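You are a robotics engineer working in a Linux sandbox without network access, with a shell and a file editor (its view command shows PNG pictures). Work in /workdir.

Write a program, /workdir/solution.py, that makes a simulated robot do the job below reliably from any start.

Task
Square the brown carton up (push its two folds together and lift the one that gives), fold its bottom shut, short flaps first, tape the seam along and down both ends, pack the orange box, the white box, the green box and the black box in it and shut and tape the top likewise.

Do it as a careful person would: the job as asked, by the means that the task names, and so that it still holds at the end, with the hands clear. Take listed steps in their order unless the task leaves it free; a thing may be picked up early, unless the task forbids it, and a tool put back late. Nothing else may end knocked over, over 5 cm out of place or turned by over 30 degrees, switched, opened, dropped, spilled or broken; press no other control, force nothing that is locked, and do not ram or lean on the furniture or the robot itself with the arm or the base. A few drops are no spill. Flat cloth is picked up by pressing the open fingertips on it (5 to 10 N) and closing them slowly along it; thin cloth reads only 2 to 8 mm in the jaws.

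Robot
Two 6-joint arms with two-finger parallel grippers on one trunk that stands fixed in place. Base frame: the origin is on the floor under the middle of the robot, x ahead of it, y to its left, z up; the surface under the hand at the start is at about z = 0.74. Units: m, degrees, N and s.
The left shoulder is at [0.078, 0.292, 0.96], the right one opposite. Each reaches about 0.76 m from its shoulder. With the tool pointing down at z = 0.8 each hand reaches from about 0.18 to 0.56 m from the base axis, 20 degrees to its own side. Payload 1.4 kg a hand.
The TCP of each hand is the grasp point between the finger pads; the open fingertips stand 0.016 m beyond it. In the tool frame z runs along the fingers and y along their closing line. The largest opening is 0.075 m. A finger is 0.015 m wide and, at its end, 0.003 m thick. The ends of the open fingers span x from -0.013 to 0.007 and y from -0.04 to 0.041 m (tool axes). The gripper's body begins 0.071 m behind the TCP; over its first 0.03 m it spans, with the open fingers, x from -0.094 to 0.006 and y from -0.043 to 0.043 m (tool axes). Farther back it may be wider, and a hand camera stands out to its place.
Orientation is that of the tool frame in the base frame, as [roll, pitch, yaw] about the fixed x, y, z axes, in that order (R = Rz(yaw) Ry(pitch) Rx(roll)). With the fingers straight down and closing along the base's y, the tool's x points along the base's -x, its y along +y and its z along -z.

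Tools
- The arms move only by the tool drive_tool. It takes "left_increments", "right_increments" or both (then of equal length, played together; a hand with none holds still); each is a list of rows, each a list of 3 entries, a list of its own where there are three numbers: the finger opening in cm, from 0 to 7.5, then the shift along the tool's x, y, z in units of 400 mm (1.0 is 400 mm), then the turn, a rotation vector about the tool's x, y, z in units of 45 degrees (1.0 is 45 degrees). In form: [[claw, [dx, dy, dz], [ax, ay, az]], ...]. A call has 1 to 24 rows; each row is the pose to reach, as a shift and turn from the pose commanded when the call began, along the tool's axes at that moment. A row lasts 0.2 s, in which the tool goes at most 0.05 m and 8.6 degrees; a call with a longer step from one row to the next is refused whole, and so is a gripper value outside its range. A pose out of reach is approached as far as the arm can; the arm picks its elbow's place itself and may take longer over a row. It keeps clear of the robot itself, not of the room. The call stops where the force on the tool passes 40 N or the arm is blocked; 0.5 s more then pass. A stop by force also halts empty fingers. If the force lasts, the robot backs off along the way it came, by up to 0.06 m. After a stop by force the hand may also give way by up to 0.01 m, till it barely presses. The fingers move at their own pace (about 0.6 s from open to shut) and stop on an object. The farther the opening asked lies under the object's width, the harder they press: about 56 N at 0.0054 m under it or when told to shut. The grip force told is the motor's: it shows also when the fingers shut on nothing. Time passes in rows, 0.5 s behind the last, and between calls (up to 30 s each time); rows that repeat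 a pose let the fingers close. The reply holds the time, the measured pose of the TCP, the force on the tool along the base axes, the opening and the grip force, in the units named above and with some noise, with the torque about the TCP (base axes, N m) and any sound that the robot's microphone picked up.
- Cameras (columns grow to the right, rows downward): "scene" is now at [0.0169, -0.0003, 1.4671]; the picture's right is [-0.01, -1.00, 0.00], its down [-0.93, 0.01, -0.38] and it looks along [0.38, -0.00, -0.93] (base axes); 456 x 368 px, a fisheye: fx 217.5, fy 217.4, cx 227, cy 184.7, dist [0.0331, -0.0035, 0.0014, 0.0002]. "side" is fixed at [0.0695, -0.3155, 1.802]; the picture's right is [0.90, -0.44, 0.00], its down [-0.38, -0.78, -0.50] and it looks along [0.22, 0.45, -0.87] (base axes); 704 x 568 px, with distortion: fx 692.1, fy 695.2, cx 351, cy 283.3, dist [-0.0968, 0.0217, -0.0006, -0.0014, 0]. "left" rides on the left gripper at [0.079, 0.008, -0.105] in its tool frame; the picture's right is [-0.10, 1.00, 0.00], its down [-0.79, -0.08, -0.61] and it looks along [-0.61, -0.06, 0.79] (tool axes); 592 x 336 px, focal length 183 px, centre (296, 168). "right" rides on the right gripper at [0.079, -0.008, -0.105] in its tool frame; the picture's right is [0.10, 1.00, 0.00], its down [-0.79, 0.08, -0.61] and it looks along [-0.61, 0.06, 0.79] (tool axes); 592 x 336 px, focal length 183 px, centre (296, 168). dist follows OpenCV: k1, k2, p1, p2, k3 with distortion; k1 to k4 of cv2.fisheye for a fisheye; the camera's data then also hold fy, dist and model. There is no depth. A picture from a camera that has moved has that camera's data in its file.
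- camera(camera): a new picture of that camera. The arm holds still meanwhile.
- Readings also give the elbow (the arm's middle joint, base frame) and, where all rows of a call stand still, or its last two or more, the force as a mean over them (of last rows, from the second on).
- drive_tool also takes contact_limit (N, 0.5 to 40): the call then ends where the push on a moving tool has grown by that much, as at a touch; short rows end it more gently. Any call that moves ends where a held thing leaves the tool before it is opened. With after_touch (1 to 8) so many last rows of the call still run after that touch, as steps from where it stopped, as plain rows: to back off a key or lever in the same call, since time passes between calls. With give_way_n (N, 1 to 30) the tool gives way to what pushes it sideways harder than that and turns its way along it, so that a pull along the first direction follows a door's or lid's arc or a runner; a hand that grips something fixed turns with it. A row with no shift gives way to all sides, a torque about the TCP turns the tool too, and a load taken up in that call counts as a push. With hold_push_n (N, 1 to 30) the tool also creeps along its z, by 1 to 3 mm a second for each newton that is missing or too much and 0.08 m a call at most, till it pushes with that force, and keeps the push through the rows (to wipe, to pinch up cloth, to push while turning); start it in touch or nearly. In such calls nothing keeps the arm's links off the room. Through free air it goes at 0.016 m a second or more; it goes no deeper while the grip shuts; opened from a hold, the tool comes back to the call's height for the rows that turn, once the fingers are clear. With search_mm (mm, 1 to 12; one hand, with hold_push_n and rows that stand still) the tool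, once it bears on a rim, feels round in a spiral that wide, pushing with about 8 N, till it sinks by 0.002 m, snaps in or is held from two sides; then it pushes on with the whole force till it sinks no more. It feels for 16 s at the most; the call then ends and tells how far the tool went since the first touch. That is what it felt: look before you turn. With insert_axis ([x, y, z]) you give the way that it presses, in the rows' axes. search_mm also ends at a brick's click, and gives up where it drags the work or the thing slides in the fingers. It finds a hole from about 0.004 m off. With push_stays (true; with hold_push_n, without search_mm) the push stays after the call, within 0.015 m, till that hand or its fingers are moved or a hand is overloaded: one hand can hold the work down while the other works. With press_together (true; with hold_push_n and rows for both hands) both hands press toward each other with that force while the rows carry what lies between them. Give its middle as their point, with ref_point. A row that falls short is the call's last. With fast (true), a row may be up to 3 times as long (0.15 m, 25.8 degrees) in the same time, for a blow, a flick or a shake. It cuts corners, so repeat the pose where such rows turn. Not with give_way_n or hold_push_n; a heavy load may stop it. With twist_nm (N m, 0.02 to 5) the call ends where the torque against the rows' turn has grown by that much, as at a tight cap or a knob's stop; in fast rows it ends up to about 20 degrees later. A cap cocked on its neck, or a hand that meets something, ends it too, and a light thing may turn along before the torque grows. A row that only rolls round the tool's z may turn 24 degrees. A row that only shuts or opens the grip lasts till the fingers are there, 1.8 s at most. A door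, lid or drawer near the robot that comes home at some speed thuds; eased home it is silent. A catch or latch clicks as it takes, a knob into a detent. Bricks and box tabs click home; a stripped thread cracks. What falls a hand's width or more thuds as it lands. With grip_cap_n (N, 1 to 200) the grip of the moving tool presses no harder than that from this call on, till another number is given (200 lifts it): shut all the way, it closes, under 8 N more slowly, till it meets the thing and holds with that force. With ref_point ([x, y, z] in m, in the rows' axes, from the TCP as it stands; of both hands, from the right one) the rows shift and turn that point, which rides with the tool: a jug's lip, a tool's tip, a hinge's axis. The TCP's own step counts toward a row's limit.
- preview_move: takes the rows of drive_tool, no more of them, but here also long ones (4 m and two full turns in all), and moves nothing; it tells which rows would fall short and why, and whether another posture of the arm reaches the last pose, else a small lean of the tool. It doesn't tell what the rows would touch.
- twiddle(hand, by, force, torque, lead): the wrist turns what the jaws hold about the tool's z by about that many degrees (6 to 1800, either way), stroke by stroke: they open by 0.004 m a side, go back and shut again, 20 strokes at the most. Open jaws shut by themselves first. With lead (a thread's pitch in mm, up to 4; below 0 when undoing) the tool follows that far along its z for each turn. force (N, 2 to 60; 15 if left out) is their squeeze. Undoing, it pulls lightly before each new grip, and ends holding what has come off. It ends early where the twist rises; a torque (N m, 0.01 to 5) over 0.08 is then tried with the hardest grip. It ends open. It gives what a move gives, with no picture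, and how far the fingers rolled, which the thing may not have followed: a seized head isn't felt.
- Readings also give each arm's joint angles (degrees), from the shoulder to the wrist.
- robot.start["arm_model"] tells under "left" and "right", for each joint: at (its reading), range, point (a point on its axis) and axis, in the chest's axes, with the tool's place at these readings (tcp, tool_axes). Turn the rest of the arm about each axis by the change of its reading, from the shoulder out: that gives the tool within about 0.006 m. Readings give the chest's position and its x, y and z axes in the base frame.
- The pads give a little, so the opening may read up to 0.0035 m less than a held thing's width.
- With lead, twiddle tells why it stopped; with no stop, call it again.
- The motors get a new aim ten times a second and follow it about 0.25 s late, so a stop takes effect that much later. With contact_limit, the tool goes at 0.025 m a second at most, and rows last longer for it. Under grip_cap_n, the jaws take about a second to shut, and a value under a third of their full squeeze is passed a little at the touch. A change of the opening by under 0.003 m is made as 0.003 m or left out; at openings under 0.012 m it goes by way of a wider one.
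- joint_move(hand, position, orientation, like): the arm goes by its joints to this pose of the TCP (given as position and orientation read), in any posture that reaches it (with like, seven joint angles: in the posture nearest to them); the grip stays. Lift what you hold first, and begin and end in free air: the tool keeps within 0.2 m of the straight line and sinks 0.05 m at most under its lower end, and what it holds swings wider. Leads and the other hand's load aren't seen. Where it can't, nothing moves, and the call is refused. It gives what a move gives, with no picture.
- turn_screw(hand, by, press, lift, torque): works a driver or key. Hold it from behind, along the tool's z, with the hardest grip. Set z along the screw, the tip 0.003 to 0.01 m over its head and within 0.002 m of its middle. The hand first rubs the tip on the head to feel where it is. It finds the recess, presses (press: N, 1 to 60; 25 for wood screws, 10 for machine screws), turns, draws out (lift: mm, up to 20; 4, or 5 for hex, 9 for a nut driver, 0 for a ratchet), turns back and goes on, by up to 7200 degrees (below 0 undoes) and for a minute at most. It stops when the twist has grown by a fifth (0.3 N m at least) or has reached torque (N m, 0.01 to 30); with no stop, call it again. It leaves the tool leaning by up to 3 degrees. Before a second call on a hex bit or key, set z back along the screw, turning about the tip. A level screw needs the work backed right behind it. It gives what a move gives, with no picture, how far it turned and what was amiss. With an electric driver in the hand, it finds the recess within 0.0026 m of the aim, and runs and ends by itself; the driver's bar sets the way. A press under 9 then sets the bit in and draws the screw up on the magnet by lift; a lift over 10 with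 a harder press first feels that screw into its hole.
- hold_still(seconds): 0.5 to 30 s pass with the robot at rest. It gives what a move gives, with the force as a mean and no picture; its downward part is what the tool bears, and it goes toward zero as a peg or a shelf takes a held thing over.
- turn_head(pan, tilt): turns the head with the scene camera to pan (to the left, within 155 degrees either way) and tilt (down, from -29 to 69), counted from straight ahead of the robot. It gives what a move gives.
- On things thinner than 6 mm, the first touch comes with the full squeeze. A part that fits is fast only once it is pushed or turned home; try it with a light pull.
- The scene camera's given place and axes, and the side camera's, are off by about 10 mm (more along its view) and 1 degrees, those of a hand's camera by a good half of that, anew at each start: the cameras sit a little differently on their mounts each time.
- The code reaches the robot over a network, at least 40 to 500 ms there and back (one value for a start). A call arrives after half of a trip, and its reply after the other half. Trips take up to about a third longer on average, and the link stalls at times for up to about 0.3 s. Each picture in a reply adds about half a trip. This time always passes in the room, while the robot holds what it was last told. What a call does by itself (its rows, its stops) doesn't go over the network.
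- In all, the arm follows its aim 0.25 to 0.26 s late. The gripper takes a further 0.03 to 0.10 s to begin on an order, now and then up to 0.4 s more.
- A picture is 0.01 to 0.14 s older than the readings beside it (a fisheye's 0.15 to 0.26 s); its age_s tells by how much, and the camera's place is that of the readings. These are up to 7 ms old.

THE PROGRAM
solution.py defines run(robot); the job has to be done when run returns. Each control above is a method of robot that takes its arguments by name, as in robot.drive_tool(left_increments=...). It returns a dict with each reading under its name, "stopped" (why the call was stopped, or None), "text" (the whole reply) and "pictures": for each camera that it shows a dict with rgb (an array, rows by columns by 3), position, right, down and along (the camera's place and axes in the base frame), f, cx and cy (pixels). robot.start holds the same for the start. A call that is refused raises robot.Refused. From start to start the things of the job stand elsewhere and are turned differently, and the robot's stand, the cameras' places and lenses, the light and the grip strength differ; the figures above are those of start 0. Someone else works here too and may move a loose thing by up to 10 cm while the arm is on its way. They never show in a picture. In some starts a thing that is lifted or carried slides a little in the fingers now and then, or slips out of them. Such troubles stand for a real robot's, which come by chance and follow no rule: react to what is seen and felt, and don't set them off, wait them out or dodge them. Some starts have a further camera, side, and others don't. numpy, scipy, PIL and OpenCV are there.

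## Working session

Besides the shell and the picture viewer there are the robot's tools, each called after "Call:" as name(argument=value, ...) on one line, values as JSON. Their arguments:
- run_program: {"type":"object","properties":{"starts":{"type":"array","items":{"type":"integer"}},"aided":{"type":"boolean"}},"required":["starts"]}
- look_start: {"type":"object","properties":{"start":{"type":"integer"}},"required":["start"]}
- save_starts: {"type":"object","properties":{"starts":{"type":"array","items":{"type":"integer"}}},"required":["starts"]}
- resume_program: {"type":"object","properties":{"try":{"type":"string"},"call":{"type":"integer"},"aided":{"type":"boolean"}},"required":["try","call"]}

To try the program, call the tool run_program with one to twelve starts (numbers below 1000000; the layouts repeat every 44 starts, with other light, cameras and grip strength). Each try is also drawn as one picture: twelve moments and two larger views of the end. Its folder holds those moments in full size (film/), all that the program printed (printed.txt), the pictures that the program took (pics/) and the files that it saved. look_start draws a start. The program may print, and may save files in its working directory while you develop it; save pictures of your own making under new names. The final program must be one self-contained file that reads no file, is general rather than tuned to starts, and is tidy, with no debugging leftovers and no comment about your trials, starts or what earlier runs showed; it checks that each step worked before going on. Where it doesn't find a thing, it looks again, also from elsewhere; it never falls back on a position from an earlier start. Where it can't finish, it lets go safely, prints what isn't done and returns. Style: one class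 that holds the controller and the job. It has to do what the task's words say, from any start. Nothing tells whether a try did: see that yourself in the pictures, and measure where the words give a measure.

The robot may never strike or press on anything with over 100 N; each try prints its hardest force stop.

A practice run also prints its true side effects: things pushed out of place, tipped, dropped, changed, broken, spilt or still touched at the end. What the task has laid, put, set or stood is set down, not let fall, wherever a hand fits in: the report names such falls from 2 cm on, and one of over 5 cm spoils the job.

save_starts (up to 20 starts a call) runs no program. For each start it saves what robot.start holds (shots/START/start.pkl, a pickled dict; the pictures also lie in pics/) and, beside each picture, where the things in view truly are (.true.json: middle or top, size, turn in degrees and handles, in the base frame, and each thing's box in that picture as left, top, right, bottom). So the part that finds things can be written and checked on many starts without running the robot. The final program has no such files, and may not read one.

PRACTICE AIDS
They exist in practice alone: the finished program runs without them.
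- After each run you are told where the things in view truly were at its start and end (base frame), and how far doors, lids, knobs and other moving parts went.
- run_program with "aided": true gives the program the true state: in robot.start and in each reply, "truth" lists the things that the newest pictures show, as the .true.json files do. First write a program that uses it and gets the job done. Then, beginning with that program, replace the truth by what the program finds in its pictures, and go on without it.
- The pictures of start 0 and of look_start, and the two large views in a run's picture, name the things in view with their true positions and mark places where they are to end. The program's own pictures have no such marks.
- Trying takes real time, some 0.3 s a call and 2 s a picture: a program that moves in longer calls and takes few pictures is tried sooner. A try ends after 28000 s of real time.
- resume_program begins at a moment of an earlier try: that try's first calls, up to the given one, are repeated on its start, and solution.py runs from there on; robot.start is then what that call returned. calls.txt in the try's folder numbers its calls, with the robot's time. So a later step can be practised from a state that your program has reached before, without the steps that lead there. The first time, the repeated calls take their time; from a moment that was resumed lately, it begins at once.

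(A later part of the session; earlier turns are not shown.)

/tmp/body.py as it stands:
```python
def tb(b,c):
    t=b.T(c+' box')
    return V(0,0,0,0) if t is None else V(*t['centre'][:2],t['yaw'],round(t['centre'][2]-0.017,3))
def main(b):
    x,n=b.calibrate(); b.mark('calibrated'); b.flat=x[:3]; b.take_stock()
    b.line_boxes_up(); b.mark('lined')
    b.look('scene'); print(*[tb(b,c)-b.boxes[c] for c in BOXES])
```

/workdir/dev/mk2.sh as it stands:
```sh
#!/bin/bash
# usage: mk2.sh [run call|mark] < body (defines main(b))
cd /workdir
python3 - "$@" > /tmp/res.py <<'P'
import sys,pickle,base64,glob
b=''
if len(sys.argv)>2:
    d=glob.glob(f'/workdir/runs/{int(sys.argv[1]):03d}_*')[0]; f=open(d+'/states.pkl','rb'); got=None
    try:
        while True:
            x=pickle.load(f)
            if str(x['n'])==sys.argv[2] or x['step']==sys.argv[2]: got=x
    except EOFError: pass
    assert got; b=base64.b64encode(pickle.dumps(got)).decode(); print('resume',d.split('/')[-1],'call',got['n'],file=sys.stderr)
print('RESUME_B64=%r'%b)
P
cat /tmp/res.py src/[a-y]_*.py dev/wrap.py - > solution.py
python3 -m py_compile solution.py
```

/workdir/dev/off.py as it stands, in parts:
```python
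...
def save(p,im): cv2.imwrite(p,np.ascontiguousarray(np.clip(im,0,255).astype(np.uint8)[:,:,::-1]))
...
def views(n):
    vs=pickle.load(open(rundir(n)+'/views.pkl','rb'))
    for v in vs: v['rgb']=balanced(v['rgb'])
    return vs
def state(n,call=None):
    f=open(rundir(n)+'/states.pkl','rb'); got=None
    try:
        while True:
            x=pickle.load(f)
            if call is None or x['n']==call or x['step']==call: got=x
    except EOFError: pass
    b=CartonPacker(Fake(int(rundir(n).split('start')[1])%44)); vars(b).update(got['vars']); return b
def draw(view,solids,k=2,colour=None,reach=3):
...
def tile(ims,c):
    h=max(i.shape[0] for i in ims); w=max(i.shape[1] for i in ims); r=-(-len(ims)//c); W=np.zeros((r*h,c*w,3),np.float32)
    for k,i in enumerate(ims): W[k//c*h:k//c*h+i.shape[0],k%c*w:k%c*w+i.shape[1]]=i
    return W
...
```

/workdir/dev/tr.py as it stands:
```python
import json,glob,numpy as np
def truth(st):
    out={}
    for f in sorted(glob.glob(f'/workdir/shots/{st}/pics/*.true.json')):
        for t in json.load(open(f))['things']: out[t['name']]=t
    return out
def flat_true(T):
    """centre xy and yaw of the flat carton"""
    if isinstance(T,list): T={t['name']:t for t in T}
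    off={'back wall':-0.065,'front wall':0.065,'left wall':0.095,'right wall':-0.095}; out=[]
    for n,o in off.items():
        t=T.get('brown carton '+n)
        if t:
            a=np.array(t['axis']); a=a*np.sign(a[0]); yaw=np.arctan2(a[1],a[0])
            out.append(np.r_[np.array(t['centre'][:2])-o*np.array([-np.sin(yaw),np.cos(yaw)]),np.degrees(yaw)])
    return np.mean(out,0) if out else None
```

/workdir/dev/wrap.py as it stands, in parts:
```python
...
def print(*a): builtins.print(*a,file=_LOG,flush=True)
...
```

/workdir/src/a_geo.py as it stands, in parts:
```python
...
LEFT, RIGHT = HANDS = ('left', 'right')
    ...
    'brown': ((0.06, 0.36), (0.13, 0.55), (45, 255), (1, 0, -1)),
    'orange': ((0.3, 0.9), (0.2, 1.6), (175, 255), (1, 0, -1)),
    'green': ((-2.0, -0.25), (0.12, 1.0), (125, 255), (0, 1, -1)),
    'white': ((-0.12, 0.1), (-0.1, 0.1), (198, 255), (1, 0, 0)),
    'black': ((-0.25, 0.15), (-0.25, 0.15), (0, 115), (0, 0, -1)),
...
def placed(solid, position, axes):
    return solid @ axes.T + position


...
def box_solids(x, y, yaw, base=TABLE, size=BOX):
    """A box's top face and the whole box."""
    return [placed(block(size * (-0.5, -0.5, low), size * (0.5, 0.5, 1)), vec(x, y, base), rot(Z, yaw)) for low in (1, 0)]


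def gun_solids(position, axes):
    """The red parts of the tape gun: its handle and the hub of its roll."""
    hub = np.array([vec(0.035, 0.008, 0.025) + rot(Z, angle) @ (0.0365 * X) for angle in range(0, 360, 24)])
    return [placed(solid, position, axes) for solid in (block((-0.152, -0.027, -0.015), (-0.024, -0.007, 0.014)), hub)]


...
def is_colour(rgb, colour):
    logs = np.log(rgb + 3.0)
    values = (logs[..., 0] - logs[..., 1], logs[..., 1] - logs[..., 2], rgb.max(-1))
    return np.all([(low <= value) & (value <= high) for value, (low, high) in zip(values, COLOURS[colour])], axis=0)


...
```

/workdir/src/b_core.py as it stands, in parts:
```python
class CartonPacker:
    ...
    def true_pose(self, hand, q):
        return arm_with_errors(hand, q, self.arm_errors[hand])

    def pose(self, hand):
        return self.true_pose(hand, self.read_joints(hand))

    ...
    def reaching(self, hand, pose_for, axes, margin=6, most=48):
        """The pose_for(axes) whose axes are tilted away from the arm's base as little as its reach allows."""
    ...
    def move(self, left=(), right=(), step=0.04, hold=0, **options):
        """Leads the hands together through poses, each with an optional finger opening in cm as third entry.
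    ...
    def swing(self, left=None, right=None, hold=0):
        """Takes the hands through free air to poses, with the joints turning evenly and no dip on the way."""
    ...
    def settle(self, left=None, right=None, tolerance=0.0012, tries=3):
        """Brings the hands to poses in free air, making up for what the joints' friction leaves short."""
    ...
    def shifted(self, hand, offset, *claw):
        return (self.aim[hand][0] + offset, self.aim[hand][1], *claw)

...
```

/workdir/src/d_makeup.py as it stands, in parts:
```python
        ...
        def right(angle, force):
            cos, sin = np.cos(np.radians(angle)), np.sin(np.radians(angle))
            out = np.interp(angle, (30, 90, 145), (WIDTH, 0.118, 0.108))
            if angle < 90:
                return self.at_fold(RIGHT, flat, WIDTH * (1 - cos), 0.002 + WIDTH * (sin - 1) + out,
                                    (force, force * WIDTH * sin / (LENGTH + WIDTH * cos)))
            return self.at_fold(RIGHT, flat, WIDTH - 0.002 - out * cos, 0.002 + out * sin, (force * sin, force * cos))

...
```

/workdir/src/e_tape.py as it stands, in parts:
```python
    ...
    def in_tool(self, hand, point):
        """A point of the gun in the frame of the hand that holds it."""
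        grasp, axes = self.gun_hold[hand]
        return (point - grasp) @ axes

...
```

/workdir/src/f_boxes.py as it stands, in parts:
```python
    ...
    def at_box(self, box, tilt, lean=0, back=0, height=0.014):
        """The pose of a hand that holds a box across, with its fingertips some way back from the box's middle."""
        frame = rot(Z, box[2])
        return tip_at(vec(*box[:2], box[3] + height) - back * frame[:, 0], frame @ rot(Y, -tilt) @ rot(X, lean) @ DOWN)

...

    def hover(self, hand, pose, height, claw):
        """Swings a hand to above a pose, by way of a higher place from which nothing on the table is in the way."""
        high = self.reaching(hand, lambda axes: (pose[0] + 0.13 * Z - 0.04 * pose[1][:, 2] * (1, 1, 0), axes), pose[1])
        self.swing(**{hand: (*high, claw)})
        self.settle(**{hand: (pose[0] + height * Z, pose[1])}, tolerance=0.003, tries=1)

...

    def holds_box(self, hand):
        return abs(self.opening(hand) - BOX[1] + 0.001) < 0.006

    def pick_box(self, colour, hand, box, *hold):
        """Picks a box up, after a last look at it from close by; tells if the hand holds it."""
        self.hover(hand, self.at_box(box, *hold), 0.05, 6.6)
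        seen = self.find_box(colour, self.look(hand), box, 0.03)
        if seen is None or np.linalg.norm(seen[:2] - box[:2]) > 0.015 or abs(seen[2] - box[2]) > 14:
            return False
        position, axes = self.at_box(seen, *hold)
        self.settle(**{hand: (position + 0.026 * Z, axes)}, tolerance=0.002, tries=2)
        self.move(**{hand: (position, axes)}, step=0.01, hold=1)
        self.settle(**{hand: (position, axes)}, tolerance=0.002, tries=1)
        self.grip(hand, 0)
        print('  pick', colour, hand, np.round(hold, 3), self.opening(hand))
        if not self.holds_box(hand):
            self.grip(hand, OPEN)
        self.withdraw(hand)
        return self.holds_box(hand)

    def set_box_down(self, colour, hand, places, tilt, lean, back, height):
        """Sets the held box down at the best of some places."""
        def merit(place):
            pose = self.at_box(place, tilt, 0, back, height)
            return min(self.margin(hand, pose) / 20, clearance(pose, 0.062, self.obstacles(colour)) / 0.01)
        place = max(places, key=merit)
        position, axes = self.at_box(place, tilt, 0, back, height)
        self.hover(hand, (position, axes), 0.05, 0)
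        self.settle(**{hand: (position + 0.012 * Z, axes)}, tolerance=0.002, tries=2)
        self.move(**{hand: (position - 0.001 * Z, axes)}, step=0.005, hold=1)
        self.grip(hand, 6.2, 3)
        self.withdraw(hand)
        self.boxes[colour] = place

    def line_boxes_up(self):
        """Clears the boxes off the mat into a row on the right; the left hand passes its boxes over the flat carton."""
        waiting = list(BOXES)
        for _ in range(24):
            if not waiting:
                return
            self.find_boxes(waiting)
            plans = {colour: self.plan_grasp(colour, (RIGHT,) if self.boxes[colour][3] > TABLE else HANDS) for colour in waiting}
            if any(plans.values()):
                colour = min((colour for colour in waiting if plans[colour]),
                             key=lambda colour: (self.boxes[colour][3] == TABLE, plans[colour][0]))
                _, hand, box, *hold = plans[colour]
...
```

Call:
run_program(starts=[26,20], aided=true)

```text
start 26: the program ran to its end; ended at 508 s after 251 calls; force stops 0; side effects: none; picture: runs/055_start26/film.png
truly, at the start (base frame, m): orange box middle [0.62, -0.148, 0.757], turned 109.0 degrees; brown carton inside top [0.333, 0.078, 0.808], turned -89.0 degrees; white box middle [0.574, 0.067, 0.757], turned -93.0 degrees; green box middle [0.615, 0.157, 0.757], turned -96.0 degrees; black box middle [0.54, 0.18, 0.757], turned -93.0 degrees; brown carton back bottom flap middle [0.295, -0.052, 0.75], turned to 0.0 degrees (shut 90.0, open 0.0); brown carton back wall middle [0.374, -0.051, 0.75], turned to 178.0 degrees (shut 90.0, open 0.0); brown carton front bottom flap middle [0.294, 0.078, 0.742], turned to 0.0 degrees (shut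 90.0, open 0.0); brown carton left bottom flap middle [0.298, 0.108, 0.748], turned to 0.0 degrees (shut 90.0, open 0.0); red tape gun middle [0.409, 0.329, 0.769], turned 10.0 degrees; brown carton back top flap middle [0.453, -0.051, 0.75], turned to 0.0 degrees (shut 90.0, open 0.0); brown carton left wall middle [0.373, 0.109, 0.748], turned to 2.0 degrees (shut 90.0, open 0.0); brown carton left top flap middle [0.447, 0.109, 0.748], turned to 0.0 degrees (shut 90.0, open 0.0); brown carton front top flap middle [0.452, 0.079, 0.742], turned to 0.0 degrees (shut 90.0, open 0.0); white guide roller middle [0.405, 0.485, 0.762], turned -90.0 degrees; roll hub middle [0.29, 0.505, 0.756], turned -90.0 degrees
truly, at the end (base frame, m): brown carton middle [0.373, 0.078, 0.742], turned -89.0 degrees; orange box middle [0.359, -0.384, 0.757], turned 178.0 degrees; brown carton inside top [0.333, 0.078, 0.808], turned -89.0 degrees; white box middle [0.351, -0.542, 0.757], turned -179.0 degrees; green box middle [0.356, -0.018, 0.769], turned -43.0 degrees; black box middle [0.362, -0.463, 0.757], turned 180.0 degrees; roll hub middle [0.29, 0.505, 0.756], turned -90.0 degrees; clamp disc middle [0.3, 0.645, 0.747], turned -90.0 degrees; white guide roller middle [0.405, 0.485, 0.762], turned -90.0 degrees; guard film roll middle [0.29, 0.785, 0.755], turned -90.0 degrees; black guide roller middle [0.47, 0.485, 0.762], turned -90.0 degrees; red tape gun middle [0.409, 0.329, 0.769], turned 10.0 degrees
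truly, parts that move: brown carton back bottom flap turns from 90 (shut) to 0 (open) degrees: 0 at the start, 0 to 0 on the way, 0 at the end; brown carton back wall turns from 90 (shut) to 0 (open) degrees: 178 at the start, 178 to 178 on the way, 178 at the end; brown carton front bottom flap turns from 90 (shut) to 0 (open) degrees: 0 at the start, 0 to 0.1 on the way, 0.1 at the end; brown carton left bottom flap turns from 90 (shut) to 0 (open) degrees: 0 at the start, 0 to 0 on the way, 0 at the end; brown carton back top flap turns from 90 (shut) to 0 (open) degrees: 0 at the start, 0 to 0 on the way, 0 at the end; brown carton left wall turns from 90 (shut) to 0 (open) degrees: 2 at the start, 2 to 2 on the way, 2 at the end; brown carton left top flap turns from 90 (shut) to 0 (open) degrees: 0 at the start, 0 to 0 on the way, 0 at the end; brown carton front top flap turns from 90 (shut) to 0 (open) degrees: 0 at the start, 0 to 0 on the way, 0 at the end

start 20: the program ran to its end; ended at 387 s after 180 calls; force stops 0; side effects: none; picture: runs/055_start20/film.png
truly, at the start (base frame, m): orange box middle [0.637, -0.157, 0.757], turned 112.0 degrees; brown carton inside top [0.365, 0.135, 0.808], turned -90.0 degrees; white box middle [0.625, -0.034, 0.757], turned 42.0 degrees; green box middle [0.574, 0.142, 0.757], turned -17.0 degrees; black box middle [0.676, 0.178, 0.757], turned 81.0 degrees; brown carton left bottom flap middle [0.33, 0.165, 0.748], turned to 0.0 degrees (shut 90.0, open 0.0); brown carton front bottom flap middle [0.326, 0.135, 0.742], turned to 0.0 degrees (shut 90.0, open 0.0); brown carton left wall middle [0.405, 0.165, 0.748], turned to 2.0 degrees (shut 90.0, open 0.0); brown carton back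 bottom flap middle [0.326, 0.005, 0.75], turned to 0.0 degrees (shut 90.0, open 0.0); brown carton back wall middle [0.405, 0.005, 0.75], turned to 178.0 degrees (shut 90.0, open 0.0); brown carton right bottom flap middle [0.33, -0.025, 0.744], turned to -0.0 degrees (shut 90.0, open 0.0); brown carton left top flap middle [0.48, 0.165, 0.748], turned to 0.0 degrees (shut 90.0, open 0.0); brown carton front top flap middle [0.484, 0.135, 0.742], turned to 0.0 degrees (shut 90.0, open 0.0); brown carton right wall middle [0.405, -0.025, 0.744], turned to 2.0 degrees (shut 90.0, open 0.0); brown carton back top flap middle [0.484, 0.005, 0.75], turned to 0.0 degrees (shut 90.0, open 0.0); blue case middle [0.6, -0.322, 0.761], turned -90.0 degrees
truly, at the end (base frame, m): orange box middle [0.637, -0.157, 0.757], turned 112.0 degrees; brown carton inside top [0.365, 0.135, 0.808], turned -90.0 degrees; white box middle [0.414, -0.541, 0.757], turned 0.0 degrees; green box middle [0.574, 0.142, 0.757], turned -17.0 degrees; black box middle [0.676, 0.178, 0.757], turned 81.0 degrees; roll hub middle [0.34, 0.505, 0.756], turned -90.0 degrees; clamp disc middle [0.35, 0.645, 0.747], turned -90.0 degrees; white guide roller middle [0.455, 0.485, 0.762], turned -90.0 degrees; guard film roll middle [0.34, 0.785, 0.755], turned -90.0 degrees; black guide roller middle [0.52, 0.485, 0.762], turned -90.0 degrees
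truly, parts that move: brown carton left bottom flap turns from 90 (shut) to 0 (open) degrees: 0 at the start, 0 to 0 on the way, 0 at the end; brown carton front bottom flap turns from 90 (shut) to 0 (open) degrees: 0 at the start, 0 to 0 on the way, 0 at the end; brown carton left wall turns from 90 (shut) to 0 (open) degrees: 2 at the start, 2 to 2 on the way, 2 at the end; brown carton back bottom flap turns from 90 (shut) to 0 (open) degrees: 0 at the start, 0 to 0 on the way, 0 at the end; brown carton back wall turns from 90 (shut) to 0 (open) degrees: 178 at the start, 178 to 178 on the way, 178 at the end; brown carton right bottom flap turns from 90 (shut) to 0 (open) degrees: -0 at the start, -0 to -0 on the way, -0 at the end; brown carton left top flap turns from 90 (shut) to 0 (open) degrees: 0 at the start, 0 to 0 on the way, 0 at the end; brown carton front top flap turns from 90 (shut) to 0 (open) degrees: 0 at the start, 0 to 0 on the way, 0 at the end
```

```bash
cd /workdir; for d in $(ls -d runs/0* | tail -2); do echo $d; cut -c1-200 $d/log.txt; done
```

```text
runs/055_start20
== MARK calibrated call 34 t=69
gun [ 0.4575  0.3315 12.    ] 0.63809294 None
tote [ 0.611  -0.3195  2.    ] 0.6721439
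   see white right [ 0. -3.  0.] 0.61 
  pick white right [36.     0.    -0.007  0.014] 0.0463
   see green left [ 2.  3. -1.] 0.46 
   see green left [ 2.  2. -1.] 0.49 
   see green left [ 2.  2. -1.] 0.49 
   see green left [ 2.  2. -1.] 0.47 
   see green left [2. 2. 1.] 0.47 
   see green left [2. 5. 1.] 0.47 
   see green left [ 2.  3. -1.] 0.46 
   see green left [ 2.  2. -1.] 0.44 
   see green left [2. 3. 1.] 0.45 
   see green left [2. 3. 1.] 0.47 
   see green left [2. 4. 1.] 0.47 
   see green left [2. 1. 1.] 0.48 
   see black scene [-6. -1. 13.] 0.82 
   see green left [2. 1. 1.] 0.48 
   see green left [2. 4. 1.] 0.42 
   see green left [ 4.  3. -1.] 0.39 
   see green left [2. 3. 1.] 0.47 
   see green left [ 2.  1. -1.] 0.48 
   see green left [ 2.  4. -1.] 0.49 
   see green left [2. 4. 1.] 0.46 
   see green left [ 2.  1. -1.] 0.47 
   see green left [2. 4. 1.] 0.42 
   see green left [ 2.  4. -1.] 0.43 
   see green left [4. 4. 1.] 0.44 
Traceback (most recent call last):
  File "solution.py", line 1270, in run
    try: main(b)
         ~~~~^^^
  File "solution.py", line 1279, in main
    b.line_boxes_up(); b.mark('lined')
    ~~~~~~~~~~~~~~~^^
  File "solution.py", line 1203, in line_boxes_up
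    raise Failure('the boxes could not be lined up')
<run_path>.Failure: the boxes could not be lined up

runs/055_start26
== MARK calibrated call 34 t=72
gun [ 0.4145  0.3355 12.    ] 0.66763633 {'name': 'red tape gun', 'centre': [0.409, 0.329, 0.769], 'size': [0.307, 0.125, 0.058], 'yaw': 10.0, 'tilt': 0, 'foot_top_z': [0.74, 0.798], 'handles': [[0.32
tote [ 0.5415 -0.32    0.    ] 0.6493491
   see black scene [-9. -2.  9.] 0.71 
   see white right [ 2. 16.  1.] 0.71 
   see white right [ 1. 11. -1.] 0.79 
  pick white right [48.     0.    -0.01   0.018] 0.0464
   see black left [2. 3. 1.] 0.76 
  pick black left [0.    0.    0.    0.014] 0.0464
   see black scene [-2. -1.  4.] 0.64 
   see black right [-2.  1.  0.] 0.74 
  pick black right [0.    0.    0.    0.014] 0.0464
   see green left [ 1. -2.  0.] 0.5 
   see orange scene [-5.  3.  9.] 0.82 
   see orange right [ 3. -1.  1.] 0.93 
  pick orange right [48.     8.    -0.01   0.018] 0.0473
   see green left [ 1. -1.  0.] 0.44 
   see green left [ 1. -6.  0.] 0.37 
   see green left [-0. -2.  0.] 0.49 
   see green left [ 1. -8.  0.] 0.39 
   see green left [ 1. -1. -2.] 0.43 
   see green left [-0. -2.  0.] 0.46 
   see green left [ 1. -2.  0.] 0.48 
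   see green left [ 1. -1.  0.] 0.46 
   see green left [-0. -5.  0.] 0.5 
  pick green left [32.     8.    -0.006  0.014] 0.0479
   see green right [-3.  2.  1.] 0.36 
   see green right [-4.  1.  1.] 0.39 
   see green right [ 1. -2.  1.] 0.36 
   see green right [-4.  1.  1.] 0.36 
   see green right [-23.  10.  61.] 0.31 
   see green right [-1. -0.  1.] 0.36 
   see green right [-2.  1.  1.] 0.39 
   see green right [-1. -0.  1.] 0.4 
   see green right [-2.  1.  3.] 0.37 
Traceback (most recent call last):
  File "solution.py", line 1270, in run
    try: main(b)
         ~~~~^^^
  File "solution.py", line 1279, in main
    b.line_boxes_up(); b.mark('lined')
    ~~~~~~~~~~~~~~~^^
  File "solution.py", line 1203, in line_boxes_up
    raise Failure('the boxes could not be lined up')
<run_path>.Failure: the boxes could not be lined up
```

```bash
cd /workdir; python3 - <<'E'
exec(open('/workdir/dev/off.py').read())
ims=[]
vs=[v for v in views((55,26))[16:] if v['camera']!='scene']
print([(v['n'],v['camera'][0]) for v in vs])
for v,c in ((vs[0],'white'),(vs[2],'black'),(vs[4],'green'),(vs[-1],'green')):
    t=v['truth'][c+' box']; im=draw(v,box_solids(*t['centre'][:2],t['yaw'],t['centre'][2]-0.017),1)
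    m=is_colour(v['rgb'],c); im2=v['rgb']*0.5; im2[m]=(255,255,0)
    ims+=[im[:230,140:450],im2[:230,140:450]]
save('v/a.png',tile(ims,4))
E
```

```text
[(41, 'r'), (47, 'r'), (69, 'l'), (90, 'r'), (108, 'l'), (113, 'r'), (135, 'l'), (141, 'l'), (147, 'l'), (153, 'l'), (159, 'l'), (165, 'l'), (171, 'l'), (177, 'l'), (183, 'l'), (206, 'r'), (211, 'r'), (217, 'r'), (222, 'r'), (228, 'r'), (234, 'r'), (239, 'r'), (244, 'r'), (250, 'r')]
```

View /workdir/v/a.png

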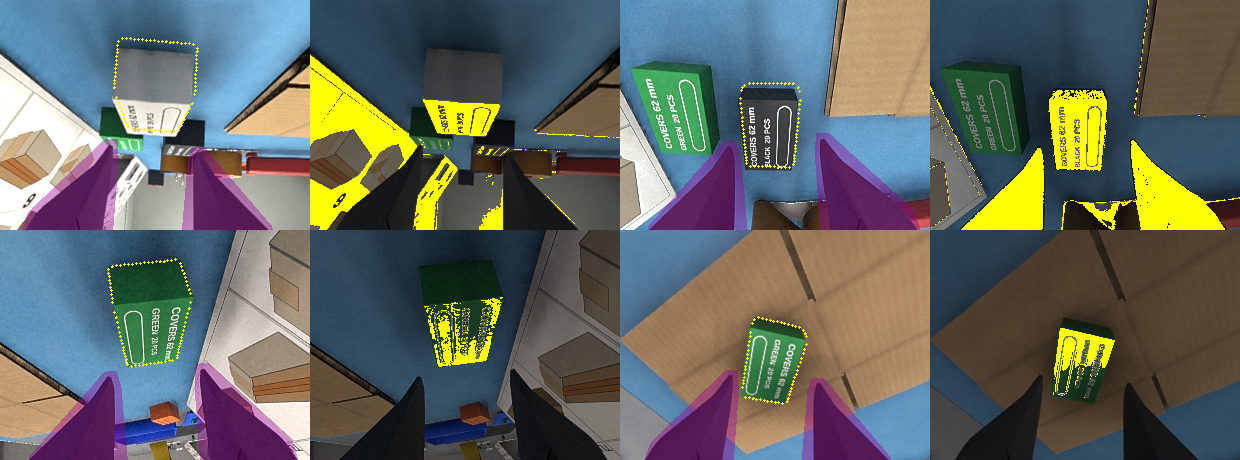

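```bash
cd /workdir; python3 - <<'E'
s=open('src/a_geo.py').read()
s=s.replace("'orange': ((0.3, 0.9), (0.2, 1.6), (175, 255)","'orange': ((0.36, 1.0), (0.15, 1.6), (60, 255)")
s=s.replace("'green': ((-2.0, -0.25), (0.12, 1.0), (125, 255)","'green': ((-2.5, -0.25), (0.1, 1.2), (30, 255)")
s=s.replace("(198, 255)","(190, 255)")
open('src/a_geo.py','w').write(s)
s=open('src/f_boxes.py').read()
i=s.index('    def hover'); j=s.index('    def holds_box')
s=s[:i]+'''    def above(self, hand, pose):
        """A pose high over another, from which the hand can swing clear of what lies on the bench."""
        return self.reaching(hand, lambda axes: (pose[0] + 0.12 * Z - 0.04 * pose[1][:, 2] * (1, 1, 0), axes), pose[1])

    def descend(self, hand, pose, gap):
        """Comes down from above to a pose, with a stop a gap short of it to get the position right."""
        self.move(**{hand: (pose[0] + (gap + 0.025) * Z, pose[1])})
        self.settle(**{hand: (pose[0] + gap * Z, pose[1])}, tolerance=0.002, tries=2)
        self.move(**{hand: pose[:2]}, step=0.007, hold=1)

    def withdraw(self, hand):
        self.move(**{hand: [self.shifted(hand, 0.05 * Z), self.above(hand, self.aim[hand])]}, step=0.03)

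    def turn_box(self, hand, poses):
        self.swing(**{hand: (*self.above(hand, poses[0]), 0)})
        self.descend(hand, poses[0], 0.018)
        self.move(**{hand: poses}, step=0.006, hold=1)
        self.withdraw(hand)

'''+s[j:]
s=s.replace("self.hover(hand, self.at_box(box, *hold), 0.05, 6.6)","self.swing(**{hand: (*self.above(hand, self.at_box(box, *hold)), 6.6)}, hold=2)")
s=s.replace('''        position, axes = self.at_box(seen, *hold)
        self.settle(**{hand: (position + 0.026 * Z, axes)}, tolerance=0.002, tries=2)
        self.move(**{hand: (position, axes)}, step=0.01, hold=1)
        self.settle(**{hand: (position, axes)}, tolerance=0.002, tries=1)
''','''        self.descend(hand, self.at_box(seen, *hold), 0.027)
''')
s=s.replace('''        position, axes = self.at_box(place, tilt, 0, back, height)
        self.hover(hand, (position, axes), 0.05, 0)
        self.settle(**{hand: (position + 0.012 * Z, axes)}, tolerance=0.002, tries=2)
        self.move(**{hand: (position - 0.001 * Z, axes)}, step=0.005, hold=1)
''','''        pose = self.at_box(place, tilt, 0, back, height - 0.001)
        self.swing(**{hand: self.above(hand, pose)})
        self.descend(hand, pose, 0.012)
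''')
s=s.replace("for _ in range(24):","for _ in range(16):")
open('src/f_boxes.py','w').write(s)
E
sed -i 's/print(.gun., self.gun_place, score, self.T(.red tape gun.))/print("gun", self.gun_place, score, (self.T("red tape gun") or {}).get("centre"))/' src/f_boxes.py
python3 dev/tbox.py | tail -9; dev/mk2.sh < /tmp/body.py
```

```text
0.04314756393432617
('scene', 'black') 6 mean [-2.92 -1.5   4.    0.78] sd [2.67 0.82 4.43 0.04] min score 0.73
('scene', 'green') 6 mean [-1.   -1.33  0.    0.92] sd [0.71 1.6  2.24 0.01] min score 0.9
('scene', 'orange') 6 mean [-6.5   2.5  -0.33  0.9 ] sd [0.41 0.71 3.3  0.05] min score 0.84
('scene', 'white') 6 mean [0.92 0.42 1.67 0.9 ] sd [1.1  0.73 0.75 0.01] min score 0.88
('start', 'black') 12 mean [-20.46 -53.17   6.17   0.69] sd [ 35.83 175.    18.29   0.06] min score 0.58
('start', 'green') 30 mean [-7.82  3.68  0.    0.92] sd [12.35 11.28  2.18  0.03] min score 0.82
('start', 'orange') 26 mean [-11.06   3.52   1.58   0.87] sd [13.49 10.59  4.04  0.12] min score 0.41
('start', 'white') 33 mean [-2.03  0.12  0.79  0.86] sd [15.67 18.97  4.93  0.06] min score 0.59
```

Call:
run_program(starts=[20,3], aided=true)

```text
start 20: the program ran to its end; ended at 299 s after 157 calls; force stops 0; side effects: none; picture: runs/056_start20/film.png
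truly, at the start (base frame, m): orange box middle [0.637, -0.157, 0.757], turned 112.0 degrees; brown carton inside top [0.365, 0.135, 0.808], turned -90.0 degrees; white box middle [0.625, -0.034, 0.757], turned 42.0 degrees; green box middle [0.574, 0.142, 0.757], turned -17.0 degrees; black box middle [0.676, 0.178, 0.757], turned 81.0 degrees; brown carton left bottom flap middle [0.33, 0.165, 0.748], turned to 0.0 degrees (shut 90.0, open 0.0); brown carton front bottom flap middle [0.326, 0.135, 0.742], turned to 0.0 degrees (shut 90.0, open 0.0); brown carton left wall middle [0.405, 0.165, 0.748], turned to 2.0 degrees (shut 90.0, open 0.0); brown carton back bottom flap middle [0.326, 0.005, 0.75], turned to 0.0 degrees (shut 90.0, open 0.0); brown carton back wall middle [0.405, 0.005, 0.75], turned to 178.0 degrees (shut 90.0, open 0.0); brown carton right bottom flap middle [0.33, -0.025, 0.744], turned to -0.0 degrees (shut 90.0, open 0.0); brown carton left top flap middle [0.48, 0.165, 0.748], turned to 0.0 degrees (shut 90.0, open 0.0); brown carton front top flap middle [0.484, 0.135, 0.742], turned to 0.0 degrees (shut 90.0, open 0.0); brown carton right wall middle [0.405, -0.025, 0.744], turned to 2.0 degrees (shut 90.0, open 0.0); brown carton back top flap middle [0.484, 0.005, 0.75], turned to 0.0 degrees (shut 90.0, open 0.0); blue case middle [0.6, -0.322, 0.761], turned -90.0 degrees
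truly, at the end (base frame, m): orange box middle [0.41, -0.383, 0.757], turned 180.0 degrees; brown carton inside top [0.365, 0.135, 0.808], turned -90.0 degrees; white box middle [0.411, -0.541, 0.757], turned -1.0 degrees; green box middle [0.413, -0.461, 0.757], turned -1.0 degrees; black box middle [0.413, -0.304, 0.757], turned 0.0 degrees; roll hub middle [0.34, 0.505, 0.756], turned -90.0 degrees; clamp disc middle [0.35, 0.645, 0.747], turned -90.0 degrees; white guide roller middle [0.455, 0.485, 0.762], turned -90.0 degrees; guard film roll middle [0.34, 0.785, 0.755], turned -90.0 degrees; black guide roller middle [0.52, 0.485, 0.762], turned -90.0 degrees
truly, parts that move: brown carton left bottom flap turns from 90 (shut) to 0 (open) degrees: 0 at the start, 0 to 0 on the way, 0 at the end; brown carton front bottom flap turns from 90 (shut) to 0 (open) degrees: 0 at the start, 0 to 0 on the way, 0 at the end; brown carton left wall turns from 90 (shut) to 0 (open) degrees: 2 at the start, 2 to 2 on the way, 2 at the end; brown carton back bottom flap turns from 90 (shut) to 0 (open) degrees: 0 at the start, 0 to 0.5 on the way, 0.5 at the end; brown carton back wall turns from 90 (shut) to 0 (open) degrees: 178 at the start, 178 to 178 on the way, 178 at the end; brown carton right bottom flap turns from 90 (shut) to 0 (open) degrees: -0 at the start, -0 to -0 on the way, -0 at the end; brown carton left top flap turns from 90 (shut) to 0 (open) degrees: 0 at the start, 0 to 0 on the way, 0 at the end; brown carton front top flap turns from 90 (shut) to 0 (open) degrees: 0 at the start, 0 to 0 on the way, -0 at the end

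start 3: the program ran to its end; ended at 130 s after 63 calls; force stops 0; side effects: none; picture: runs/056_start3/film.png
truly, at the start (base frame, m): brown carton middle [0.413, 0.095, 0.742], turned -65.0 degrees; orange box middle [0.729, -0.091, 0.757], turned -178.0 degrees; brown carton inside top [0.378, 0.078, 0.808], turned -65.0 degrees; white box middle [0.713, -0.01, 0.757], turned -176.0 degrees; green box middle [0.571, 0.186, 0.757], turned 61.0 degrees; black box middle [0.714, 0.23, 0.757], turned 94.0 degrees; brown carton left wall middle [0.4, 0.122, 0.748], turned to 2.0 degrees (shut 90.0, open 0.0); brown carton back bottom flap middle [0.398, -0.056, 0.75], turned to 0.0 degrees (shut 90.0, open 0.0); brown carton left top flap middle [0.468, 0.154, 0.748], turned to 0.0 degrees (shut 90.0, open 0.0); brown carton left bottom flap middle [0.333, 0.09, 0.748], turned to 0.0 degrees (shut 90.0, open 0.0); brown carton front top flap middle [0.485, 0.129, 0.742], turned to 0.0 degrees (shut 90.0, open 0.0); brown carton back wall middle [0.469, -0.022, 0.75], turned to 178.0 degrees (shut 90.0, open 0.0); brown carton front bottom flap middle [0.342, 0.061, 0.742], turned to 0.0 degrees (shut 90.0, open 0.0); red tape gun middle [0.544, 0.373, 0.769], turned 7.0 degrees; brown carton back top flap middle [0.54, 0.011, 0.75], turned to 0.0 degrees (shut 90.0, open 0.0); roll hub middle [0.39, 0.555, 0.756], turned -90.0 degrees
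truly, at the end (base frame, m): orange box middle [0.729, -0.091, 0.757], turned -178.0 degrees; brown carton inside top [0.378, 0.078, 0.808], turned -65.0 degrees; white box middle [0.713, -0.01, 0.757], turned -176.0 degrees; green box middle [0.476, -0.366, 0.757], turned 166.0 degrees; black box middle [0.714, 0.23, 0.757], turned 94.0 degrees; blue case middle [0.65, -0.272, 0.761], turned -90.0 degrees; roll hub middle [0.39, 0.555, 0.756], turned -90.0 degrees; brown carton right bottom flap middle [0.414, -0.082, 0.744], turned to -0.0 degrees (shut 90.0, open 0.0); clamp disc middle [0.4, 0.695, 0.747], turned -90.0 degrees; brown carton back bottom flap middle [0.398, -0.056, 0.75], turned to 0.4 degrees (shut 90.0, open 0.0); brown carton right wall middle [0.482, -0.05, 0.744], turned to 2.0 degrees (shut 90.0, open 0.0); white guide roller middle [0.505, 0.535, 0.762], turned -90.0 degrees; brown carton back wall middle [0.469, -0.022, 0.75], turned to 178.0 degrees (shut 90.0, open 0.0)
truly, parts that move: brown carton left wall turns from 90 (shut) to 0 (open) degrees: 2 at the start, 2 to 2 on the way, 2 at the end; brown carton back bottom flap turns from 90 (shut) to 0 (open) degrees: 0 at the start, 0 to 0.4 on the way, 0.4 at the end; brown carton left top flap turns from 90 (shut) to 0 (open) degrees: 0 at the start, 0 to 0 on the way, 0 at the end; brown carton left bottom flap turns from 90 (shut) to 0 (open) degrees: 0 at the start, 0 to 0 on the way, 0 at the end; brown carton front top flap turns from 90 (shut) to 0 (open) degrees: 0 at the start, 0 to 0 on the way, -0 at the end; brown carton back wall turns from 90 (shut) to 0 (open) degrees: 178 at the start, 178 to 178 on the way, 178 at the end; brown carton front bottom flap turns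 from 90 (shut) to 0 (open) degrees: 0 at the start, 0 to 0.1 on the way, 0.1 at the end; brown carton back top flap turns from 90 (shut) to 0 (open) degrees: 0 at the start, 0 to 0 on the way, 0 at the end
```

```bash
cd /workdir; for d in $(ls -d runs/0* | tail -2); do echo $d; cut -c1-200 $d/log.txt; done
```

```text
runs/056_start20
== MARK calibrated call 34 t=69
gun [ 0.4605  0.33   12.    ] 0.6277372 None
tote [ 0.6065 -0.323   4.    ] 0.68197924
   see white right [ 3. -4.  0.] 0.74 
  pick white right [36.     0.    -0.007  0.014] 0.046
   see green left [4. 4. 1.] 0.9 
  pick green left [20.     0.    -0.004  0.014] 0.0463
   see green right [ 2. -1.  1.] 0.89 tilt 2
  pick green right [0.    0.    0.    0.014] 0.0463
  turn right
   see orange right [ 1. -3.  0.] 0.95 
  pick orange right [28.     0.     0.006  0.014] 0.0463
  turn left
   see black left [ 5.  3. -2.] 0.71 
  pick black left [ 0.    -8.     0.     0.014] 0.0481
   see black right [-1. -2.  0.] 0.74 tilt 2
  pick black right [0.    0.    0.    0.014] 0.0465
== MARK lined call 156 t=298
[  0.      0.002 180.      0.   ] [ 0.001  0.004 -1.     0.   ] [ 0.003  0.004 -1.     0.   ] [0.003 0.001 0.    0.   ]
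runs/056_start3
== MARK calibrated call 34 t=73
gun [ 0.5495  0.378  10.    ] 0.60450536 None
tote [ 0.657  -0.2735  2.    ] 0.67184657
   see orange scene [-10.  -1.  -6.] 0.86 
   see orange scene [-12.  -1.   0.] 0.83 
   see green left [4. 5. 1.] 0.89 
  pick green left [0.    0.    0.    0.014] 0.0457
   see orange scene [-8.  1.  0.] 0.84 
   see green right [ 1. -1. -1.] 0.91 
  pick green right [0.    0.    0.    0.014] 0.0454
#63 STOPPED stopped in row 12 (right hand): the held thing left the tool; the commanded pose is now the measured one
#63 heard thud
Traceback (most recent call last):
  File "solution.py", line 1267, in run
    try: main(b)
         ~~~~^^^
  File "solution.py", line 1276, in main
    b.line_boxes_up(); b.mark('lined')
    ~~~~~~~~~~~~~~~^^
  File "solution.py", line 1186, in line_boxes_up
    self.set_box_down(colour, hand, [self.row[len(waiting) - 1]], *hold)
    ~~~~~~~~~~~~~~~~~^^^^^^^^^^^^^^^^^^^^^^^^^^^^^^^^^^^^^^^^^^^^^^^^^^^
  File "solution.py", line 1166, in set_box_down
    self.swing(**{hand: self.above(hand, pose)})
    ~~~~~~~~~~^^^^^^^^^^^^^^^^^^^^^^^^^^^^^^^^^^
  File "solution.py", line 524, in swing
    self.play(rows)
    ~~~~~~~~~^^^^^^
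  File "solution.py", line 1239, in play
    try: super().play(rows,**kw)
         ~~~~~~~~~~~~^^^^^^^^^^^
  File "solution.py", line 557, in play
    raise Stopped(trouble)
<run_path>.Stopped: stopped in row 12 (right hand): the held thing left the tool; the commanded pose is now the measured one
```

```bash
cd /workdir; for r in 044 048 051 052; do echo "--- $r"; sed -n '/^        b.robot.dump(.end.)/,$p' runs/${r}_*/solution.py | tail -n +2; done; cut -c1-150 runs/051_*/log.txt | tail -32
```

```text
--- 044
def main(b):
    x,counts=b.calibrate(); print(x[:3],counts.sum(0)); b.mark('calibrated')
    flat=b.find_flat(b.look('scene')); print('flat',flat,b.truly())
    b.square_up(flat,30); b.park(*HANDS)
    v=b.look('scene'); g,sc=search(v,lambda *x:lying(*x,90),'brown',(flat[0],flat[1]+0.065),0.08,range(-15,16,3))
    tube,c=fit_outline(lambda x:(lying(*x),[v]),(*g,90),(0.02,0.02,5,10),'brown',(6,3,2)); print('tube',g,sc,tube,c,b.truly()); b.mark('squared')
    b.stand_up(tube,V(0.40,0,-45)); b.park(*HANDS)
    v=b.look('scene'); g,sc=search(v,on_flaps,'brown',(0.4,0),0.08,range(-66,-23,3))
    p,c=fit_outline(lambda x:(on_flaps(*x[:4],x[4:]),[v]),(*g,90,0,0,0,0),(0.02,0.02,5,5,5,5,5,5),'brown',(6,3,2)); print('stood',g,sc,p,c,b.truly()); b.mark('stood')
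    carton=(V(p[0],p[1],0.851),rot(Z,p[2]))
    b.fold_short_flaps(carton); b.park(*HANDS)
    v=b.look('scene')
    p,c=fit_outline(lambda x:(on_flaps(*x[:4],(x[4],98,x[5],98)),[v]),(*p[:4],0,0),(0.02,0.02,5,5,5,5),'brown',(6,3,2)); print('short',p,c,b.truly()); b.mark('short')
    carton=(V(p[0],p[1],0.851),rot(Z,p[2]))
    b.crease_long_flaps(carton); b.park(*HANDS)
    v=b.look('scene'); b.look('side')
    p,c=fit_outline(lambda x:(on_flaps(*x[:4],(x[4],98,x[5],98)),[v]),(*p[:4],52,52),(0.02,0.02,5,5,5,5),'brown',(6,3,2)); print('long',p,c,b.truly()); b.show()
    b.carton=(V(p[0],p[1],0.851),rot(Z,p[2])); b.mark('creased')
    g=b.T('red tape gun'); b.gun_place=V(*g['centre'][:2],g['yaw'])
    b.take_gun(b.gun_place); b.look('side'); b.gun_show(LEFT); b.mark('gun')
    b.hand_over(LEFT,RIGHT); b.look('side'); b.gun_show(RIGHT); b.mark('handed')
    b.swing(left=b.true_pose(LEFT,b.PARKED),right=b.at_seam(b.carton,V(-0.15,0,0.12),0),hold=2); b.look('side'); b.look('scene'); b.gun_show(RIGHT); b.mark('upright')
--- 048
def fit(b,p,up,n=''):
    v=b.look('scene')
    p,c=fit_outline(lambda x:(on_flaps(*x[:4],(x[4],up[1],x[5],up[3])),[v]),(*p[:4],up[0],up[2]),(0.02,0.02,5,5,5,5),'brown',(6,3,2)); print(n,p,c,b.truly())
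    b.carton=(V(p[0],p[1],0.851),rot(Z,p[2])); return p
def main(b):
    b.stand_up((0.3717,0.0736,-1.2,91),V(0.39,0,-26)); b.park(*HANDS)
    v=b.look('scene'); g,sc=search(v,on_flaps,'brown',(0.39,0),0.08,range(-47,-4,3))
    p=fit(b,(*g,90),(0,0,0,0),'stood'); b.mark('stood')
    b.fold_short_flaps(b.carton); b.park(*HANDS)
    p=fit(b,p,(0,98,0,98),'short'); b.mark('short')
    b.crease_long_flaps(b.carton); b.park(*HANDS)
    p=fit(b,p,(52,98,52,98),'long'); b.show(); b.mark('creased')
    g=b.T('red tape gun'); b.gun_place=V(*g['centre'][:2],g['yaw'])
    b.take_gun(b.gun_place); b.look('side'); b.gun_show(LEFT); b.mark('gun')
    b.hand_over(LEFT,RIGHT); b.look('side'); b.gun_show(RIGHT); b.mark('handed')
    b.swing(left=b.true_pose(LEFT,b.PARKED),right=b.at_seam(b.carton,V(-0.13,-0.1,0.13),15),hold=2); b.look('side'); b.look('scene'); b.look(RIGHT); b.gun_show(RIGHT); b.mark('upright')
--- 051
def main(b):
    c=b.carton; g,R=b.gun_hold[RIGHT]; b.gun_hold[RIGHT]=(g-V(0.007,0.003,-0.002),R); b.bear_gun(RIGHT)
    b.hold_flaps(c); v=b.look(LEFT); b.show(); 
    p,k=fit_outline(lambda x:(on_flaps(*x[:4],(x[4],98,x[5],98)),[v]),(*c[0][:2],bearing(c[1][:,0]),90,90,88),(0.01,0.01,3,3,3,3),'brown',(16,8,3,2)); print(p,k,b.truly())
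    c=b.carton=(V(p[0],p[1],0.851),rot(Z,p[2])); b.mark('held')
    assert min(b.T('brown carton %s bottom flap'%f)['now'] for f in('back','front'))>85
    b.start_tape(c); b.show(); b.mark('started')
    b.brace(c); b.show('brace'); b.mark('braced')
    b.finish_tape(c); b.look('side'); b.show(); b.gun_show(RIGHT); b.mark('down')
    b.move(right=b.at_seam(c,V(0.125,0,0),42),step=0.008); b.show()
    for x,z,l in ((0.14,0.0,35),(0.15,0.02,25),(0.16,0.05,15),(0.16,0.09,10),(0.14,0.13,10)):
        b.move(right=b.at_seam(c,V(x,0,z),l),step=0.015); b.show((x,z))
    b.look('side'); b.mark('cut')
    b.move(b.shifted(LEFT,0.08*Z)); b.show()
    b.swing(right=b.at_seam(c,V(0.0,-0.25,0.15),10),left=b.true_pose(LEFT,b.PARKED)); b.look('side'); b.look('scene'); b.show(); b.mark('clear')
--- 052
def fit(b,p,up,n=''):
    v=b.look('scene')
    p,c=fit_outline(lambda x:(on_flaps(*x[:3],90,up),[v]),p[:3],(0.02,0.02,5),'brown',(6,3,2)); print(n,p,c,b.truly())
    b.carton=(V(p[0],p[1],0.851),rot(Z,p[2])); return p
def main(b):
    b.hand_over(RIGHT,LEFT); b.look('scene'); b.look(LEFT); b.gun_show(LEFT); b.park(RIGHT); b.mark('handed')
    b.put_gun_back(b.gun_place); b.park(LEFT); b.look('scene'); print(b.gun_place,b.T('red tape gun')); b.mark('back')
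    p=fit(b,(0.394,-0.003,-23),(90,100,90,100))
    b.turn_over(b.carton,V(0.40,0,-26)); b.park(*HANDS); b.look('scene'); b.look('side'); b.show(); b.mark('over')
#157 heard rip
#157 [0.0096 0.0005 0.058 ] 0.0056 [-2.2 -1.8  1.6]
#158 heard rip
#158 [0.0374 0.0015 0.0579] 0.0053 [-3.3 -1.   1.3]
#159 heard rip
#159 [0.0639 0.0033 0.0582] 0.0044 [-4.  -2.3  0.5]
#160 heard rip
#160 [0.0869 0.0034 0.0588] 0.0025 [-1.6 -0.4  2. ]
#161 [0.0934 0.0012 0.0589] 0.0004 [-4.1 -1.7 -0.3]
#162 [0.1134 0.0008 0.0463] -0.0003 [-2.6 -0.6 -3. ]
#163 [ 0.1066 -0.0028  0.0467] -0.0008 [-2.1 -2.3 -5.1]
#164 heard rip
#164 [ 0.103  -0.0036  0.0485] 0.0009 [ 2.4 -0.8 -3.6]
#165 [ 0.1016 -0.0034  0.0343] 0.0031 [ 4.8 -0.5 -3.4]
#166 heard rip
#166 [ 0.1013 -0.0014  0.0179] 0.0052 [ 4.3 -0.6 -2.7]
#167 heard rip
#167 [ 0.101  -0.0005  0.0027] 0.006 [ 5.4 -0.9 -1. ]
#168  l[0.429 0.06  0.899] F[-2.3  0.5 13.4] r[ 0.633 -0.064  1.051] F[ 4.6 -2.9 -1. ] backB=91 frontB=91 leftB=101 right wall=90 rightB=101 [0.371, -
   gun right [ 0.5478 -0.0519  0.9915] true-model (gun axes, mm) [-2.1 -8.8 -0.1] handle [-95.8 -24.1  -2.9]
== MARK down call 168 t=352
#169  l[0.429 0.06  0.899] F[-1.4  0.2 12.4] r[ 0.648 -0.075  1.054] F[-5.6  0.  -4.1] backB=91 frontB=91 leftB=101 right wall=90 rightB=101 [0.371, -
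#170 (0.14, 0.0) l[0.429 0.06  0.899] F[-0.9  0.  13.1] r[ 0.64  -0.071  1.067] F[ 3.9 -0.4 -4.5] backB=91 frontB=91 leftB=101 right wall=90 rightB=10
#171 (0.15, 0.02) l[0.429 0.06  0.899] F[-1.5  1.  13.9] r[ 0.615 -0.06   1.106] F[ 5.7  0.1 -4.2] backB=91 frontB=91 leftB=101 right wall=90 rightB=1
#172 (0.16, 0.05) l[0.429 0.06  0.899] F[-2.1  0.4 13. ] r[ 0.586 -0.048  1.146] F[ 4.  -0.4 -3.4] backB=90 frontB=91 leftB=101 right wall=90 rightB=1
#173 heard snap
#173 (0.16, 0.09) l[0.429 0.06  0.899] F[-1.3  0.  13.8] r[ 0.565 -0.038  1.188] F[ 0.   0.1 -5.5] backB=90 frontB=91 leftB=101 right wall=90 rightB=1
#174 (0.14, 0.13) l[0.429 0.06  0.899] F[-1.3  0.1 13.1] r[ 0.546 -0.031  1.228] F[ 1.  -1.1 -6.2] backB=90 frontB=91 leftB=101 right wall=90 rightB=1
== MARK cut call 175 t=361
#176  l[0.441 0.075 0.95 ] F[-0.1 -0.8 -0.4] r[ 0.547 -0.031  1.228] F[-0.1 -0.3 -5.8] backB=90 frontB=91 leftB=101 right wall=90 rightB=100 [0.367, -
#179  l[0.167 0.526 0.996] F[0.3 1.2 0.8] r[ 0.323 -0.207  1.248] F[ 0.8  0.3 -2.7] backB=90 frontB=91 leftB=101 rightB=100 [0.367, -0.064, 0.851] -23
== MARK clear call 179 t=367
```

```bash
cd /workdir; python3 - <<'E'
exec(open('/workdir/dev/off.py').read())
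ims=[]
for r,n,h in ((48,112,LEFT),(48,113,LEFT),(48,125,RIGHT),(48,126,RIGHT),(52,195,LEFT),(52,196,LEFT)):
    v=[v for v in views(r) if v['n']==n][0]; b=state(r,n); p,R=b.aim[h]
    if v['camera']==h: p,R=b.true_pose(h,v['joints'])
    sol=gun_solids(placed(b.in_tool(h,0*Z),p,R),R@b.gun_hold[h][1].T); v['clear'][:]=255
    im=draw(v,sol,1.6 if v['camera']=='scene' else 1); ims.append(im[120:456,70:662] if v['camera']=='scene' else im)
save('v/a.png',tile(ims,2))
E
```

```text
(no output)
```

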